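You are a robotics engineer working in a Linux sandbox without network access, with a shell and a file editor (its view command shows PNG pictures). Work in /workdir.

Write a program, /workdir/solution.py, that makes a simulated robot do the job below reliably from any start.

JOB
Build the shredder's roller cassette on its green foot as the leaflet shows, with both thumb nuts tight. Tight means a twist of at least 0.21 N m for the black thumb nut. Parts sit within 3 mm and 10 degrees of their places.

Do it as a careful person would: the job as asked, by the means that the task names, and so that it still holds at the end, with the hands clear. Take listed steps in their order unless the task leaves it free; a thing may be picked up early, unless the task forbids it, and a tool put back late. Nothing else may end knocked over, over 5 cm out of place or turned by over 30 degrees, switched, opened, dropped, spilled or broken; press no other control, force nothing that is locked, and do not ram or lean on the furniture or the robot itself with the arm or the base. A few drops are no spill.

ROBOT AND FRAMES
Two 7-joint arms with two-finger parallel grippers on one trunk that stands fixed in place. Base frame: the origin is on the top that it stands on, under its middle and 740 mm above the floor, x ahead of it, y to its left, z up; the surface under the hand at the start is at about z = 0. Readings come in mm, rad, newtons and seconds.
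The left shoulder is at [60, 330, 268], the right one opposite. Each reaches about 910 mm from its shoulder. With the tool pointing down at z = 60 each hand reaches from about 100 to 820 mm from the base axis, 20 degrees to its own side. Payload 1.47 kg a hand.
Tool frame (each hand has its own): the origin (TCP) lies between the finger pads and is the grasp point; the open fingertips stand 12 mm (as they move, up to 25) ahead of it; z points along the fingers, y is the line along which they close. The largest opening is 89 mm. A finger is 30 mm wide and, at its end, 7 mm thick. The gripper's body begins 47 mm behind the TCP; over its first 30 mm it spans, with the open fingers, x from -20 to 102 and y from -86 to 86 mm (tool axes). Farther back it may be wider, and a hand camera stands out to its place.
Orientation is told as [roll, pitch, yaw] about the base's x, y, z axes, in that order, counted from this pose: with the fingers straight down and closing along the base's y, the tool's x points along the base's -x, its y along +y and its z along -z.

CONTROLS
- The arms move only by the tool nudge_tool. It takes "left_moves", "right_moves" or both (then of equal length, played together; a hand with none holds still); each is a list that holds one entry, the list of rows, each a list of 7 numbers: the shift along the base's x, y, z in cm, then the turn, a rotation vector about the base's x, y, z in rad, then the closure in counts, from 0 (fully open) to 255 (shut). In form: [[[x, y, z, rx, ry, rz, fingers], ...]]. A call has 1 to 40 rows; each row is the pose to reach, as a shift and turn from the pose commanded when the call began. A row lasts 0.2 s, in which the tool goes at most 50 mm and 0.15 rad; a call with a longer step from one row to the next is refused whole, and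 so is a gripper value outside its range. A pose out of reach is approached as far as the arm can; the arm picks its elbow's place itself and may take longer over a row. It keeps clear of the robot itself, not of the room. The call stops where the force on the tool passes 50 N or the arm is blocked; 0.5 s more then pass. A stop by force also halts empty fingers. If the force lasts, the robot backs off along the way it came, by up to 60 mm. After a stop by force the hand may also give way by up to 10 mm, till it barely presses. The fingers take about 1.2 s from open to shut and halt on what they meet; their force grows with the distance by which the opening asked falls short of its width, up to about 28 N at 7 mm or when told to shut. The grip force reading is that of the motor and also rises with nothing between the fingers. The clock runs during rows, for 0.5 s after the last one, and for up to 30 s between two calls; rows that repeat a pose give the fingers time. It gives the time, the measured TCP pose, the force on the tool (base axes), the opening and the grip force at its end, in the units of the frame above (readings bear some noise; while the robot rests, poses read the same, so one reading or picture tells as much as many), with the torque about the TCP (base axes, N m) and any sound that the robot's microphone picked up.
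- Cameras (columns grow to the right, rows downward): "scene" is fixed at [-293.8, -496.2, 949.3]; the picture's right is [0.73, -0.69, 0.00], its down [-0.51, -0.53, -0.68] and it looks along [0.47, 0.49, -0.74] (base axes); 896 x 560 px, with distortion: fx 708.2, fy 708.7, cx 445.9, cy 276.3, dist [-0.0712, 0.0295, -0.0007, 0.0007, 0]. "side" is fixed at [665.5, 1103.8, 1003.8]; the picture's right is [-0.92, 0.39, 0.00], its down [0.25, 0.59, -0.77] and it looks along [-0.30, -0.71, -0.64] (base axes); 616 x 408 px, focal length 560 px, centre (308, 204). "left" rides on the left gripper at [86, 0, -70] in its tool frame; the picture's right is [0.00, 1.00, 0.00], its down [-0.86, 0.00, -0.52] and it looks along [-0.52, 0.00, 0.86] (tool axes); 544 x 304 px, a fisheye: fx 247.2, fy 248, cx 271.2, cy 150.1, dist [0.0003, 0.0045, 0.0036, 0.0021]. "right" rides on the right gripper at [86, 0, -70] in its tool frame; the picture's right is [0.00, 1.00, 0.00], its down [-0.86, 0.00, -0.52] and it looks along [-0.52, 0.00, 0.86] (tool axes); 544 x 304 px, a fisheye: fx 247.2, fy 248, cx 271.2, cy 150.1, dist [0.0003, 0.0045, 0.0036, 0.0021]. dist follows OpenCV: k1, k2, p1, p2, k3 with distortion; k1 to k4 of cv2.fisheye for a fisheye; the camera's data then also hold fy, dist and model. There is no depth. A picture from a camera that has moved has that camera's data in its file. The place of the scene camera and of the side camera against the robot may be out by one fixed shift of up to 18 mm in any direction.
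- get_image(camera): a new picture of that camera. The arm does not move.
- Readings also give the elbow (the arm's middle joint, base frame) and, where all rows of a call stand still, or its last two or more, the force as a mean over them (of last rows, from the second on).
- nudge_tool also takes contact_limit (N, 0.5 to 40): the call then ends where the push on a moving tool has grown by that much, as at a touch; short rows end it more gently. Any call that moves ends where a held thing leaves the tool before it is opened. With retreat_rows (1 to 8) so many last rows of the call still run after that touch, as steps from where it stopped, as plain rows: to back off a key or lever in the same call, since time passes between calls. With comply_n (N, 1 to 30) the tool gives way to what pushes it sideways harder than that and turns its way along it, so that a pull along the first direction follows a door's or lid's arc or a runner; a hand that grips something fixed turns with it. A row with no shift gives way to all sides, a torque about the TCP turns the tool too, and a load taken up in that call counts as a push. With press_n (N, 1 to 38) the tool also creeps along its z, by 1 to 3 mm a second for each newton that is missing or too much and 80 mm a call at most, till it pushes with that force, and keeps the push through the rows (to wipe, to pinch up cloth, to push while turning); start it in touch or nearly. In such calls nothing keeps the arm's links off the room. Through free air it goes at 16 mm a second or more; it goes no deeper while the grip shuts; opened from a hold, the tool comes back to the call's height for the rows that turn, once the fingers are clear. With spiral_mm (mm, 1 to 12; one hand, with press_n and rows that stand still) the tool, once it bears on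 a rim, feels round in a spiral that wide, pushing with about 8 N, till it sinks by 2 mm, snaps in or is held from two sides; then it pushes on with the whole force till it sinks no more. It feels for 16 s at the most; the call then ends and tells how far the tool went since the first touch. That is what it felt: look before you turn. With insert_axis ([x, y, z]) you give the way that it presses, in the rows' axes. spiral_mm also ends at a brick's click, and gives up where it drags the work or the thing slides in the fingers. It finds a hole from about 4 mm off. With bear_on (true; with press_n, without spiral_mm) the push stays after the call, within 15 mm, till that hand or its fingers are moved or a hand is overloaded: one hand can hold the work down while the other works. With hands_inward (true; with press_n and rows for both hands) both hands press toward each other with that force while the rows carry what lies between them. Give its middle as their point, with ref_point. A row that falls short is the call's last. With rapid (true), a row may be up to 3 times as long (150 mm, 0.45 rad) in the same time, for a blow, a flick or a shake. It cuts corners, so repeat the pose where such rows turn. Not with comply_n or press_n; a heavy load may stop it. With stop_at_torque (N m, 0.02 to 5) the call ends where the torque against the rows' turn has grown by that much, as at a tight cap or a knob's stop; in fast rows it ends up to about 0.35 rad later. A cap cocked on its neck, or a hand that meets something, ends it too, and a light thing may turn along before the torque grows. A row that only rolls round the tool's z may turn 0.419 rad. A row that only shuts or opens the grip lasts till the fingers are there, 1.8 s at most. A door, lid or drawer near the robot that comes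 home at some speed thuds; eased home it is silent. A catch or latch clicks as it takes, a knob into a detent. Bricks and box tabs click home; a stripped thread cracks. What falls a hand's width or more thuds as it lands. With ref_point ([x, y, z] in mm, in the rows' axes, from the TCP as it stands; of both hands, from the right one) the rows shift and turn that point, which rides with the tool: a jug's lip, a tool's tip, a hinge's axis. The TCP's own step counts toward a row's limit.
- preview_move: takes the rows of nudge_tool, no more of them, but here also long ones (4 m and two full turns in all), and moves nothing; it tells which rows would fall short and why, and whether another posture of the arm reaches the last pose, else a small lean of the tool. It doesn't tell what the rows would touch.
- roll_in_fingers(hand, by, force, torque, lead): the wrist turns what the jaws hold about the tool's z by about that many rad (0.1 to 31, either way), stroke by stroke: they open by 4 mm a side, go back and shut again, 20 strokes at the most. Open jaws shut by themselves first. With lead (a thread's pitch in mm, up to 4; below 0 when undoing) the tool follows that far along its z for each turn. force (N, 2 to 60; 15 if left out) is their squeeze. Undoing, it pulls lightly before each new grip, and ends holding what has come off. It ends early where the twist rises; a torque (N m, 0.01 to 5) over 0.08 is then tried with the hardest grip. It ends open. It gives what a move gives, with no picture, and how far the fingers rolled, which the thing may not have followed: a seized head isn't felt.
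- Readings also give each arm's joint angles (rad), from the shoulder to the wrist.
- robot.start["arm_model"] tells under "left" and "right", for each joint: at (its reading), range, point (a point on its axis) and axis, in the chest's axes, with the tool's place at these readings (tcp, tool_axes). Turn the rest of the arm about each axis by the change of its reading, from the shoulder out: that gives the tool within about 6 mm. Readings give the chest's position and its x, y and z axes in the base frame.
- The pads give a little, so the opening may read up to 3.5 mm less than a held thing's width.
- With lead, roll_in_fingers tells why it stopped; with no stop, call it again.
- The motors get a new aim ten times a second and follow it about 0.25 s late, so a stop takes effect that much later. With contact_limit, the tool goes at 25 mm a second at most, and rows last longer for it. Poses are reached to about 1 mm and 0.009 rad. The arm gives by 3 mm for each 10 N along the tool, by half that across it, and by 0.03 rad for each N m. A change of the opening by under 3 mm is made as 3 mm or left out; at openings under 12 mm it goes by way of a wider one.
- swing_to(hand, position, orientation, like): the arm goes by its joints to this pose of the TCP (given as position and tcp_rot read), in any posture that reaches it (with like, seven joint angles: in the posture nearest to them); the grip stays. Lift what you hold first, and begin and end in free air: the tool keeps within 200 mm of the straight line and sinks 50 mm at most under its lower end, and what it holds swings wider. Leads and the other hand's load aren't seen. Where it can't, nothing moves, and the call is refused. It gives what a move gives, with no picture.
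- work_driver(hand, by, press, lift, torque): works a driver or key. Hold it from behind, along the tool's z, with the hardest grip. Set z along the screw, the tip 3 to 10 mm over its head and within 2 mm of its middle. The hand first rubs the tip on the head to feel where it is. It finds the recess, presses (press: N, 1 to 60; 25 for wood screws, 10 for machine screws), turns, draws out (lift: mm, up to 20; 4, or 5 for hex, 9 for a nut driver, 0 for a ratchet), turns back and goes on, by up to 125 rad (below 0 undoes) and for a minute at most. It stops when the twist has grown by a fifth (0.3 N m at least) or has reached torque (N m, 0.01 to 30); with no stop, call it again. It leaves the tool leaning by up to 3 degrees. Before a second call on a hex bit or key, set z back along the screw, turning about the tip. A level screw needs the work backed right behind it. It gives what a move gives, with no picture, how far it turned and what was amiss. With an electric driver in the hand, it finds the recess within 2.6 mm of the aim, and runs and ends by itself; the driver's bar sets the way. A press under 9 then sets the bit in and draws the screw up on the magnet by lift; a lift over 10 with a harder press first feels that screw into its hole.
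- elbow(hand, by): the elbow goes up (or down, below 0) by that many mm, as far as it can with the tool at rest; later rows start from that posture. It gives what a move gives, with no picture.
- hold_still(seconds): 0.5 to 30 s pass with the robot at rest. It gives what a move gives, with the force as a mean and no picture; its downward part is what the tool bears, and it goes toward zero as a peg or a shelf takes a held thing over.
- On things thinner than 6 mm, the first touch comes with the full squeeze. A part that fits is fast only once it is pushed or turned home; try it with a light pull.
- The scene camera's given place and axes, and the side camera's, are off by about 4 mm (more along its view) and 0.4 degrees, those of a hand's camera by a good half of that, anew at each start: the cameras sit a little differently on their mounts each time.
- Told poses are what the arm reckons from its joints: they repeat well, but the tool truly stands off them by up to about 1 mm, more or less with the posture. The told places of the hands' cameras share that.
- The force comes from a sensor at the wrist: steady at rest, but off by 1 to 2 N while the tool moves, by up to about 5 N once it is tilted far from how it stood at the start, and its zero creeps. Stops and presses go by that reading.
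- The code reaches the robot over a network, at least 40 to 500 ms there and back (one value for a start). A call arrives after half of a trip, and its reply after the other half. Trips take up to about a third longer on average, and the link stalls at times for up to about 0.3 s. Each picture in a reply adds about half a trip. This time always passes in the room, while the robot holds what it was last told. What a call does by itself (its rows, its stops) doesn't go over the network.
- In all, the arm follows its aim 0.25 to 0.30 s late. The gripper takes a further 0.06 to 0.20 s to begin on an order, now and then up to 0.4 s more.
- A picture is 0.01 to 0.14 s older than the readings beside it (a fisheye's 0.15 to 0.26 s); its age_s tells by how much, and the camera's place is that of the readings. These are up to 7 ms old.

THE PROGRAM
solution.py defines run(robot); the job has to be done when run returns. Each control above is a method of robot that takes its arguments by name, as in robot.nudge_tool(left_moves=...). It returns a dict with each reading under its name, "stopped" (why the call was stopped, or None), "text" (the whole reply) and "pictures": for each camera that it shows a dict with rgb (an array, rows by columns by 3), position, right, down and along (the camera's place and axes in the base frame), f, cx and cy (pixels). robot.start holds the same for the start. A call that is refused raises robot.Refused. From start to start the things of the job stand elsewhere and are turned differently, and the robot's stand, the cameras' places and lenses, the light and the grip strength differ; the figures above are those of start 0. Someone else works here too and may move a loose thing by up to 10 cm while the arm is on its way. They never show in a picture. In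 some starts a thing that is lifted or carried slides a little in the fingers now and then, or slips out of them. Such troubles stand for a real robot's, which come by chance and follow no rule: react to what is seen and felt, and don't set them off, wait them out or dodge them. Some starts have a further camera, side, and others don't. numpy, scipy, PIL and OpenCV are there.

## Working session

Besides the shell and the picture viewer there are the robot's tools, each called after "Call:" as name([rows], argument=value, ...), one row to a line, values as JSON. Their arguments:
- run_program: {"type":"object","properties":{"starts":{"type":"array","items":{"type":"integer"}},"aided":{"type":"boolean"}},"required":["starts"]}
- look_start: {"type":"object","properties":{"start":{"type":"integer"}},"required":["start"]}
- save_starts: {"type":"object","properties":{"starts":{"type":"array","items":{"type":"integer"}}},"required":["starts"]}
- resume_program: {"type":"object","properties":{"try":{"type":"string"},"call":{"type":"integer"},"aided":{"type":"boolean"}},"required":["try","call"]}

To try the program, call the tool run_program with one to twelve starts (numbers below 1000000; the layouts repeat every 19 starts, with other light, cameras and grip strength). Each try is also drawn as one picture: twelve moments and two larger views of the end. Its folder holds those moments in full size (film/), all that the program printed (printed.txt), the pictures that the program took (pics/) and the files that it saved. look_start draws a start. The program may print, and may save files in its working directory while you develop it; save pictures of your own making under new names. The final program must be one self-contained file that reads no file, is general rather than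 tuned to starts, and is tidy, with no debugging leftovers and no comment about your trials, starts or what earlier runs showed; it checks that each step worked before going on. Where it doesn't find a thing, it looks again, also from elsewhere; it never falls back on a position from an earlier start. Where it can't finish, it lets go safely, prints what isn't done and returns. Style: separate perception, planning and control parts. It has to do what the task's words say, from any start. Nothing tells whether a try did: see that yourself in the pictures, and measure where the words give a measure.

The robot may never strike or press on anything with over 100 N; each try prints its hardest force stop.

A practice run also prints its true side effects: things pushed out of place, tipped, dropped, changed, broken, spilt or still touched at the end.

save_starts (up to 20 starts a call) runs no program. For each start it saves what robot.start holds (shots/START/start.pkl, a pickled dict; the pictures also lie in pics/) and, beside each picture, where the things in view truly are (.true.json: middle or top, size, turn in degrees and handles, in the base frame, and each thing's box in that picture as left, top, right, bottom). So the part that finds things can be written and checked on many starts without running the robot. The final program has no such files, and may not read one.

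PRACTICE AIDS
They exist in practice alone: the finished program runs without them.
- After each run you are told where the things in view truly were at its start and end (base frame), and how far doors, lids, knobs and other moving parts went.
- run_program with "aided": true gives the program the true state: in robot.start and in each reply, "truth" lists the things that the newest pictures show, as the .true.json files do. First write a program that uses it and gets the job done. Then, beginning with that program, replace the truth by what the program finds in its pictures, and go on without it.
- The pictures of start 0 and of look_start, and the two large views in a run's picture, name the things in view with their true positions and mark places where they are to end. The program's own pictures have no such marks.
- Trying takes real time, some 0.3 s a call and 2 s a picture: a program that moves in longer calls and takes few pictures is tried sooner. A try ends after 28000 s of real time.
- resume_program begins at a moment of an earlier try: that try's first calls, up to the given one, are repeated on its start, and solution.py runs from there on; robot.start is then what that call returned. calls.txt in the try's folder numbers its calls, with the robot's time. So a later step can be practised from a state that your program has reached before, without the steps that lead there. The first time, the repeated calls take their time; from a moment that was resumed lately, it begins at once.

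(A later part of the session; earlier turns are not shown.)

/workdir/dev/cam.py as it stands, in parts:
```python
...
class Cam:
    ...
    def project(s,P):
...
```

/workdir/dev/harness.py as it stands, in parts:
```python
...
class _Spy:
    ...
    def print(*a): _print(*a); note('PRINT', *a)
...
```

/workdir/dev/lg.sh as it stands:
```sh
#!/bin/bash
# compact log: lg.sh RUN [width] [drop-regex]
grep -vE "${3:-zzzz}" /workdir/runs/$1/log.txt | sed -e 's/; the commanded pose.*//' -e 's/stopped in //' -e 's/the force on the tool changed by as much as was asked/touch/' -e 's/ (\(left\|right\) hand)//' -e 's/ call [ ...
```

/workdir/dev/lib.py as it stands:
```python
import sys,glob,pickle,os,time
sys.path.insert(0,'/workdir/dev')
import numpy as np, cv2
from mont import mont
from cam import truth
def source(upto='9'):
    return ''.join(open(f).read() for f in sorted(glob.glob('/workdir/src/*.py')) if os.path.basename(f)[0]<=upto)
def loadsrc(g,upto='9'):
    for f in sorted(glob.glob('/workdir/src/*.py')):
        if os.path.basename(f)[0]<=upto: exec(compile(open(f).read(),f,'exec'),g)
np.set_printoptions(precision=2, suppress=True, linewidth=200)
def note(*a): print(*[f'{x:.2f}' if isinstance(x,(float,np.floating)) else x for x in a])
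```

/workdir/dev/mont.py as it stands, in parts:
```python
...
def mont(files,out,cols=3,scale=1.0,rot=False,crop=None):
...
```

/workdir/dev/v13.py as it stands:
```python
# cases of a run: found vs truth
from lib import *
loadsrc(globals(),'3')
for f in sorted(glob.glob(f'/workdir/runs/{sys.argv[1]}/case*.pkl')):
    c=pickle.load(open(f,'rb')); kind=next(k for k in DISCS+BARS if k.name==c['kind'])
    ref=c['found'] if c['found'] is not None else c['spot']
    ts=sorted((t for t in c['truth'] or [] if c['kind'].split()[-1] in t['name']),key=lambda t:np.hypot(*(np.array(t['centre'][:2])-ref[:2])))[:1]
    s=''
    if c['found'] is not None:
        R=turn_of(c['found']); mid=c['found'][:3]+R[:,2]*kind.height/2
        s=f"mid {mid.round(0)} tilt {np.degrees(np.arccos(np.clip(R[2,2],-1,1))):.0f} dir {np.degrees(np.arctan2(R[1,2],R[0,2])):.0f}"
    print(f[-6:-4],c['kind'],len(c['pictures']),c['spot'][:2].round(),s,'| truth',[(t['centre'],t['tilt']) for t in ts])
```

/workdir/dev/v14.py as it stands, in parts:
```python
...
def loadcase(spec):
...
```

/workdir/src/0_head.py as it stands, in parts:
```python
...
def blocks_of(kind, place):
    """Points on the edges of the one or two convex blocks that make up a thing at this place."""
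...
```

Call:
run_program(starts=[1,6,8,9,17,18], aided=true)

```text
start 1: the program ran to its end; ended at 1317 s after 790 calls; force stops 0; side effects: none; picture: runs/033_start1/film.png
truly, at the start (base frame, mm): cream gear middle [376.0, 214.0, 6.0], turned 78.0 degrees; cream gear middle [242.0, 281.0, 6.0], turned -6.0 degrees; black gear cover middle [361.0, -234.0, 4.0], turned 51.0 degrees; ribbed steel ring middle [339.0, 303.0, 6.0], turned 16.0 degrees; blue spacer middle [508.0, -23.0, 6.0], turned 115.0 degrees; ribbed steel ring middle [415.0, 55.0, 6.0], turned -178.0 degrees; blue spacer middle [287.0, -94.0, 6.0], turned 172.0 degrees; ribbed steel ring middle [266.0, 394.0, 6.0], turned -53.0 degrees; blue spacer middle [384.0, -73.0, 6.0], turned -112.0 degrees; ribbed steel ring middle [214.0, 158.0, 6.0], turned 73.0 degrees; blue spacer middle [495.0, -206.0, 6.0], turned -100.0 degrees; ribbed steel ring middle [428.0, 306.0, 6.0], turned 82.0 degrees; blue spacer middle [229.0, -161.0, 6.0], turned -25.0 degrees; green end plate middle [304.0, -457.0, 5.0], turned 105.0 degrees; bronze bush middle [447.0, 469.0, 9.0], turned 170.0 degrees; bronze bush middle [232.0, 64.0, 9.0], turned -48.0 degrees
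truly, at the end (base frame, mm): 
Trying again, as (practice drop).
Trying again, as the fingers missed the gear.
Trying again, as (practice drop).
Trying again, as the fingers missed the gear.
Trying again, as (practice drop).
solution.py:670: RuntimeWarning: invalid value encountered in arccos
  note("  stray", kind.name, spot, " ".join(f"{m:.2f}/{place_at(n)[2]:.0f}/{np.degrees(np.arccos(turn_of(place_at(n))[2, 2])):.0f}" for m, n in fine))  #D
Trying again, as the right hand did not get where it was sent (None).
Trying again, as the right hand did not get where it was sent (None).
Trying again, as the right hand did not get where it was sent (None).
Trying again, as the right hand did not get where it was sent (None).
Trying again, as the right hand did not get where it was sent (None).
Trying again, as the right hand did not get where it was sent (None).
Trying again, as the right hand did not get where it was sent (None).
Trying again, as (practice drop).
Trying again, as (practice drop).
Trying again, as (practice drop).
Trying again, as the left hand did not get where it was sent (stopped in row 6 (left hand): the held thing left the tool; the commanded pose is now the measured one).
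Trying again, as (practice drop).
Trying again, as (practice drop).
Trying again, as (practice drop).
Trying again, as (practice drop).
Trying again, as (practice drop).
The cassette is built and both thumb nuts are tight.
sim 1317 s, real 1555 s, cpu 186 s, 790 calls, 185 pics

start 6: the program ran to its end; ended at 2044 s after 1089 calls; force stops 0; side effects: none; picture: runs/033_start6/film.png
truly, at the start (base frame, mm): cream gear middle [475.0, 154.0, 6.0], turned -90.0 degrees; cream gear middle [275.0, 199.0, 6.0], turned 132.0 degrees; black gear cover middle [234.0, -235.0, 4.0], turned 51.0 degrees; ribbed steel ring middle [186.0, 308.0, 6.0], turned -166.0 degrees; blue spacer middle [565.0, -234.0, 6.0], turned -116.0 degrees; ribbed steel ring middle [158.0, 27.0, 6.0], turned -97.0 degrees; blue spacer middle [435.0, -14.0, 6.0], turned 9.0 degrees; ribbed steel ring middle [370.0, 220.0, 6.0], turned -85.0 degrees; blue spacer middle [506.0, -60.0, 6.0], turned 18.0 degrees; ribbed steel ring middle [568.0, 410.0, 6.0], turned 112.0 degrees; blue spacer middle [239.0, -19.0, 6.0], turned -4.0 degrees; ribbed steel ring middle [389.0, 373.0, 6.0], turned 66.0 degrees; blue spacer middle [562.0, -302.0, 6.0], turned 146.0 degrees; green end plate middle [429.0, -159.0, 5.0], turned -98.0 degrees; bronze bush middle [302.0, 372.0, 9.0], turned 130.0 degrees; bronze bush middle [179.0, 432.0, 9.0], turned 111.0 degrees
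truly, at the end (base frame, mm): cream gear middle [330.0, 72.0, 24.0], turned -88.0 degrees; cream gear middle [330.0, 28.0, 24.0], turned 160.0 degrees; black gear cover middle [330.0, 50.0, 35.0], turned 90.0 degrees; ribbed steel ring middle [186.0, 308.0, 6.0], turned -166.0 degrees; blue spacer middle [330.0, 71.0, 56.0], turned -40.0 degrees; ribbed steel ring middle [256.0, 80.0, 6.0], turned -92.0 degrees; blue spacer middle [330.0, 28.0, 45.0], turned 30.0 degrees; ribbed steel ring middle [370.0, 220.0, 6.0], turned -85.0 degrees; blue spacer middle [506.0, -60.0, 6.0], turned 18.0 degrees; ribbed steel ring middle [330.0, 28.0, 56.0], turned 41.0 degrees; blue spacer middle [157.0, -29.0, 6.0], turned -7.0 degrees; ribbed steel ring middle [330.0, 72.0, 45.0], turned 30.0 degrees; blue spacer middle [429.0, 33.0, 6.0], turned 34.0 degrees; green end plate middle [330.0, 50.0, 101.0], turned -90.0 degrees; bronze bush middle [330.0, 72.0, 106.0], turned -94.0 degrees; bronze bush middle [330.0, 28.0, 106.0], turned 120.0 degrees
Trying again, as (practice drop).
Trying again, as (practice drop).
Trying again, as (practice drop).
solution.py:670: RuntimeWarning: invalid value encountered in arccos
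  note("  stray", kind.name, spot, " ".join(f"{m:.2f}/{place_at(n)[2]:.0f}/{np.degrees(np.arccos(turn_of(place_at(n))[2, 2])):.0f}" for m, n in fine))  #D
Trying again, as the fingers missed the ring.
Trying again, as (practice drop).
Trying again, as (practice drop).
Trying again, as (practice drop).
Trying again, as (practice drop).
Trying again, as (practice drop).
Trying again, as (practice drop).
Trying again, as the fingers missed the bush.
Trying again, as the fingers missed the bush.
Trying again, as the fingers missed the bush.
Trying again, as the fingers missed the bush.
Trying again, as (practice drop).
Trying again, as (practice drop).
Trying again, as the fingers missed the thumb nut.
The cassette is built and both thumb nuts are tight.
sim 2044 s, real 2208 s, cpu 257 s, 1089 calls, 259 pics

start 8: the program ran to its end; ended at 4359 s after 2727 calls; force stops 0; side effects: none; picture: runs/033_start8/film.png
truly, at the start (base frame, mm): cream gear middle [463.0, 191.0, 6.0], turned -17.0 degrees; cream gear middle [258.0, 331.0, 6.0], turned -110.0 degrees; black gear cover middle [313.0, -122.0, 4.0], turned -95.0 degrees; ribbed steel ring middle [127.0, 435.0, 6.0], turned -91.0 degrees; blue spacer middle [179.0, 0.0, 6.0], turned -78.0 degrees; ribbed steel ring middle [210.0, 113.0, 6.0], turned 114.0 degrees; blue spacer middle [449.0, 12.0, 6.0], turned 81.0 degrees; ribbed steel ring middle [358.0, 297.0, 6.0], turned -107.0 degrees; blue spacer middle [125.0, 21.0, 6.0], turned 21.0 degrees; ribbed steel ring middle [313.0, 438.0, 6.0], turned -107.0 degrees; blue spacer middle [523.0, -32.0, 6.0], turned 80.0 degrees; ribbed steel ring middle [467.0, 351.0, 6.0], turned 17.0 degrees; blue spacer middle [333.0, -256.0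, 6.0], turned 46.0 degrees; green end plate middle [562.0, -165.0, 5.0], turned 90.0 degrees; bronze bush middle [252.0, 205.0, 9.0], turned -148.0 degrees; bronze bush middle [516.0, 477.0, 9.0], turned 89.0 degrees
truly, at the end (base frame, mm): cream gear middle [330.0, 78.0, 24.0], turned -19.0 degrees; cream gear middle [330.0, 122.0, 24.0], turned -150.0 degrees; black gear cover middle [330.0, 100.0, 35.0], turned 90.0 degrees; ribbed steel ring middle [127.0, 435.0, 6.0], turned -91.0 degrees; blue spacer middle [330.0, 122.0, 56.0], turned -130.0 degrees; ribbed steel ring middle [210.0, 113.0, 6.0], turned 113.0 degrees; blue spacer middle [329.0, 78.0, 45.0], turned 78.0 degrees; ribbed steel ring middle [463.0, 201.0, 6.0], turned -135.0 degrees; blue spacer middle [123.0, 19.0, 6.0], turned 18.0 degrees; ribbed steel ring middle [330.0, 122.0, 45.0], turned -149.0 degrees; blue spacer middle [523.0, -32.0, 6.0], turned 80.0 degrees; ribbed steel ring middle [330.0, 78.0, 56.0], turned -19.0 degrees; blue spacer middle [333.0, -256.0, 6.0], turned 46.0 degrees; green end plate middle [330.0, 100.0, 101.0], turned 90.0 degrees; bronze bush middle [330.0, 78.0, 106.0], turned -164.0 degrees; bronze bush middle [330.0, 122.0, 106.0], turned 151.0 degrees
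Trying again, as (practice drop).
Trying again, as the fingers missed the gear.
Trying again, as the fingers missed the gear.
Trying again, as the fingers did not get down to the gear.
Trying again, as (practice drop).
Trying again, as the fingers did not get down to the gear.
Trying again, as the fingers did not get down to the gear.
Trying again, as the fingers missed the gear.
Trying again, as (practice drop).
solution.py:670: RuntimeWarning: invalid value encountered in arccos
  note("  stray", kind.name, spot, " ".join(f"{m:.2f}/{place_at(n)[2]:.0f}/{np.degrees(np.arccos(turn_of(place_at(n))[2, 2])):.0f}" for m, n in fine))  #D
Trying again, as (practice drop).
Trying again, as (practice drop).
Trying again, as the spacer is not on its pins.
Trying again, as (practice drop).
Trying again, as (practice drop).
Trying again, as (practice drop).
Trying again, as (practice drop).
Trying again, as (practice drop).
Trying again, as no thumb nut is in sight and in reach.
Trying again, as no thumb nut is in sight and in reach.
Trying again, as no thumb nut is in sight and in reach.
Trying again, as no thumb nut is in sight and in reach.
Trying again, as no thumb nut is in sight and in reach.
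Trying again, as no thumb nut is in sight and in reach.
Trying again, as no thumb nut is in sight and in reach.
Trying again, as no thumb nut is in sight and in reach.
Trying again, as no thumb nut is in sight and in reach.
Trying again, as no thumb nut is in sight and in reach.
Not done, as the thumb nut could not be seated. Still to be fitted: thumb nut.
sim 4359 s, real 4686 s, cpu 838 s, 2727 calls, 748 pics

start 9: the program ran to its end; ended at 5853 s after 3500 calls; force stops 0; side effects: none; picture: runs/033_start9/film.png
truly, at the start (base frame, mm): cream gear middle [424.0, 57.0, 6.0], turned 40.0 degrees; cream gear middle [408.0, 169.0, 6.0], turned -82.0 degrees; black gear cover middle [247.0, -298.0, 4.0], turned -46.0 degrees; ribbed steel ring middle [187.0, 122.0, 6.0], turned 114.0 degrees; blue spacer middle [424.0, -42.0, 6.0], turned -99.0 degrees; ribbed steel ring middle [406.0, 434.0, 6.0], turned 98.0 degrees; blue spacer middle [447.0, -373.0, 6.0], turned 28.0 degrees; ribbed steel ring middle [488.0, 145.0, 6.0], turned -109.0 degrees; blue spacer middle [185.0, -161.0, 6.0], turned -123.0 degrees; ribbed steel ring middle [199.0, 293.0, 6.0], turned 37.0 degrees; blue spacer middle [488.0, -43.0, 6.0], turned -7.0 degrees; ribbed steel ring middle [501.0, 311.0, 6.0], turned 29.0 degrees; blue spacer middle [390.0, -350.0, 6.0], turned 134.0 degrees; green end plate middle [565.0, -227.0, 5.0], turned -55.0 degrees; bronze bush middle [345.0, 269.0, 9.0], turned -175.0 degrees; bronze bush middle [227.0, 218.0, 9.0], turned -38.0 degrees
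truly, at the end (base frame, mm): cream gear middle [330.0, 72.0, 24.0], turned 90.0 degrees; cream gear middle [330.0, 28.0, 24.0], turned 160.0 degrees; black gear cover middle [330.0, 51.0, 35.0], turned 90.0 degrees; ribbed steel ring middle [330.0, 72.0, 45.0], turned 90.0 degrees; blue spacer middle [330.0, 28.0, 45.0], turned 2.0 degrees; ribbed steel ring middle [330.0, 28.0, 56.0], turned 100.0 degrees; blue spacer middle [447.0, -373.0, 6.0], turned 28.0 degrees; ribbed steel ring middle [488.0, 145.0, 6.0], turned -109.0 degrees; blue spacer middle [185.0, -161.0, 6.0], turned -123.0 degrees; ribbed steel ring middle [199.0, 293.0, 6.0], turned 37.0 degrees; blue spacer middle [330.0, 73.0, 56.0], turned 43.0 degrees; ribbed steel ring middle [501.0, 311.0, 6.0], turned 29.0 degrees; blue spacer middle [390.0, -350.0, 6.0], turned 134.0 degrees; green end plate middle [330.0, 50.0, 101.0], turned -90.0 degrees; bronze bush middle [330.0, 72.0, 106.0], turned -133.0 degrees; bronze bush middle [330.0, 28.0, 106.0], turned -105.0 degrees
Trying again, as (practice drop).
Trying again, as (practice drop).
Trying again, as the fingers missed the gear.
Trying again, as (practice drop).
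Trying again, as (practice drop).
Trying again, as (practice drop).
Trying again, as (practice drop).
Trying again, as (practice drop).
Trying again, as (practice drop).
Trying again, as the left hand did not get where it was sent (stopped in row 5 (left hand): the held thing left the tool; the commanded pose is now the measured one).
Trying again, as (practice drop).
Trying again, as the right hand did not get where it was sent (stopped in row 15 (right hand): the held thing left the tool; the commanded pose is now the measured one).
Trying again, as (practice drop).
Trying again, as the right hand did not get where it was sent (stopped in row 16 (right hand): the held thing left the tool; the commanded pose is now the measured one).
Trying again, as the thumb nut could not be taken squarely.
Trying again, as the thumb nut could not be taken squarely.
Trying again, as the thumb nut could not be taken squarely.
Trying again, as the thumb nut could not be taken squarely.
Trying again, as the fingers did not get down to the thumb nut.
Trying again, as the right hand did not get where it was sent (stopped in row 5 (right hand): the held thing left the tool; the commanded pose is now the measured one).
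Trying again, as the right hand did not get where it was sent (stopped in row 5 (right hand): the held thing left the tool; the commanded pose is now the measured one).
Trying again, as the thumb nut could not be taken squarely.
Trying again, as the thumb nut could not be taken squarely.
Trying again, as the right hand did not get where it was sent (stopped in row 7 (right hand): the held thing left the tool; the commanded pose is now the measured one).
Trying again, as the thumb nut left the fingers.
Trying again, as the thumb nut could not be taken squarely.
Trying again, as the thumb nut could not be taken squarely.
Trying again, as the thumb nut could not be taken squarely.
Trying again, as the thumb nut could not be taken squarely.
Trying again, as the thumb nut could not be taken squarely.
Trying again, as the thumb nut could not be taken squarely.
Not done, as the thumb nut could not be seated. Still to be fitted: thumb nut.
sim 5853 s, real 5815 s, cpu 777 s, 3500 calls, 760 pics

start 17: the program ran to its end; ended at 1966 s after 1074 calls; force stops 0; side effects: none; picture: runs/033_start17/film.png
truly, at the start (base frame, mm): cream gear middle [445.0, 67.0, 6.0], turned -82.0 degrees; cream gear middle [379.0, 489.0, 6.0], turned 95.0 degrees; black gear cover middle [132.0, -93.0, 4.0], turned -119.0 degrees; ribbed steel ring middle [191.0, 224.0, 6.0], turned -161.0 degrees; blue spacer middle [404.0, 0.0, 6.0], turned 164.0 degrees; ribbed steel ring middle [186.0, 465.0, 6.0], turned 26.0 degrees; blue spacer middle [239.0, 84.0, 6.0], turned -148.0 degrees; ribbed steel ring middle [456.0, 386.0, 6.0], turned 163.0 degrees; blue spacer middle [385.0, -321.0, 6.0], turned -170.0 degrees; ribbed steel ring middle [279.0, 439.0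, 6.0], turned 47.0 degrees; blue spacer middle [263.0, -141.0, 6.0], turned 74.0 degrees; ribbed steel ring middle [246.0, 342.0, 6.0], turned -73.0 degrees; blue spacer middle [374.0, -241.0, 6.0], turned -131.0 degrees; green end plate middle [504.0, -220.0, 5.0], turned -119.0 degrees; bronze bush middle [362.0, 311.0, 9.0], turned -61.0 degrees; bronze bush middle [443.0, 453.0, 9.0], turned -135.0 degrees
truly, at the end (base frame, mm): cream gear middle [330.0, 128.0, 24.0], turned -140.0 degrees; cream gear middle [330.0, 172.0, 24.0], turned 30.0 degrees; black gear cover middle [330.0, 150.0, 35.0], turned -90.0 degrees; ribbed steel ring middle [191.0, 224.0, 6.0], turned -161.0 degrees; blue spacer middle [330.0, 128.0, 45.0], turned 149.0 degrees; ribbed steel ring middle [186.0, 465.0, 6.0], turned 26.0 degrees; blue spacer middle [330.0, 173.0, 56.0], turned -144.0 degrees; ribbed steel ring middle [540.0, 275.0, 6.0], turned 158.0 degrees; blue spacer middle [385.0, -321.0, 6.0], turned -170.0 degrees; ribbed steel ring middle [330.0, 172.0, 45.0], turned 30.0 degrees; blue spacer middle [264.0, -141.0, 6.0], turned 73.0 degrees; ribbed steel ring middle [330.0, 128.0, 56.0], turned -140.0 degrees; blue spacer middle [374.0, -241.0, 6.0], turned -131.0 degrees; green end plate middle [330.0, 150.0, 101.0], turned -90.0 degrees; bronze bush middle [330.0, 128.0, 106.0], turned -89.0 degrees; bronze bush middle [330.0, 172.0, 106.0], turned -175.0 degrees
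Trying again, as (practice drop).
Trying again, as the left hand did not get where it was sent (stopped in row 8 (left hand): the held thing left the tool; the commanded pose is now the measured one).
Trying again, as the fingers missed the gear.
Trying again, as the fingers missed the gear.
Trying again, as no gear is in sight and in reach.
Trying again, as (practice drop).
Trying again, as (practice drop).
solution.py:670: RuntimeWarning: invalid value encountered in arccos
  note("  stray", kind.name, spot, " ".join(f"{m:.2f}/{place_at(n)[2]:.0f}/{np.degrees(np.arccos(turn_of(place_at(n))[2, 2])):.0f}" for m, n in fine))  #D
Trying again, as the right hand did not get where it was sent (stopped in row 9 (right hand): the held thing left the tool; the commanded pose is now the measured one).
Trying again, as (practice drop).
Trying again, as the left hand did not get where it was sent (None).
Trying again, as the left hand did not get where it was sent (None).
Trying again, as the fingers did not get down to the ring.
Trying again, as (practice drop).
Trying again, as (practice drop).
Trying again, as (practice drop).
Trying again, as the right hand did not get where it was sent (stopped in row 10 (right hand): the held thing left the tool; the commanded pose is now the measured one).
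Trying again, as (practice drop).
Trying again, as (practice drop).
Trying again, as (practice drop).
Trying again, as (practice drop).
The cassette is built and both thumb nuts are tight.
sim 1966 s, real 2150 s, cpu 263 s, 1074 calls, 260 pics

start 18: the program ran to its end; ended at 2267 s after 1149 calls; force stops 0; side effects: none; picture: runs/033_start18/film.png
truly, at the start (base frame, mm): cream gear middle [436.0, 305.0, 6.0], turned 82.0 degrees; cream gear middle [201.0, 81.0, 6.0], turned 2.0 degrees; black gear cover middle [283.0, -321.0, 4.0], turned -95.0 degrees; ribbed steel ring middle [170.0, 392.0, 6.0], turned 114.0 degrees; blue spacer middle [518.0, 24.0, 6.0], turned -73.0 degrees; ribbed steel ring middle [348.0, 266.0, 6.0], turned 150.0 degrees; blue spacer middle [270.0, -186.0, 6.0], turned 139.0 degrees; ribbed steel ring middle [417.0, 67.0, 6.0], turned -91.0 degrees; blue spacer middle [247.0, -122.0, 6.0], turned 154.0 degrees; ribbed steel ring middle [552.0, 405.0, 6.0], turned -66.0 degrees; blue spacer middle [175.0, -159.0, 6.0], turned 5.0 degrees; ribbed steel ring middle [252.0, 233.0, 6.0], turned -114.0 degrees; blue spacer middle [409.0, -376.0, 6.0], turned -74.0 degrees; green end plate middle [437.0, -204.0, 5.0], turned 106.0 degrees; bronze bush middle [320.0, 426.0, 9.0], turned 170.0 degrees; bronze bush middle [517.0, -57.0, 9.0], turned -18.0 degrees
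truly, at the end (base frame, mm): 
Trying again, as (practice drop).
Trying again, as (practice drop).
Trying again, as (practice drop).
solution.py:670: RuntimeWarning: invalid value encountered in arccos
  note("  stray", kind.name, spot, " ".join(f"{m:.2f}/{place_at(n)[2]:.0f}/{np.degrees(np.arccos(turn_of(place_at(n))[2, 2])):.0f}" for m, n in fine))  #D
Trying again, as the gear cover is no longer in the hand as it was.
Trying again, as the fingers missed the gear cover.
Trying again, as no gear cover is in sight and in reach.
Trying again, as no gear cover is in sight and in reach.
Trying again, as no gear cover is in sight and in reach.
Trying again, as no gear cover is in sight and in reach.
Trying again, as no gear cover is in sight and in reach.
Trying again, as the fingers did not get down to the gear cover.
Trying again, as the fingers did not get down to the gear cover.
Not done, as the gear cover could not be seated. Still to be fitted: gear cover, ring, spacer, ring, spacer, end plate, bush, bush, thumb nut, thumb nut.
sim 2267 s, real 2658 s, cpu 639 s, 1149 calls, 333 pics
```

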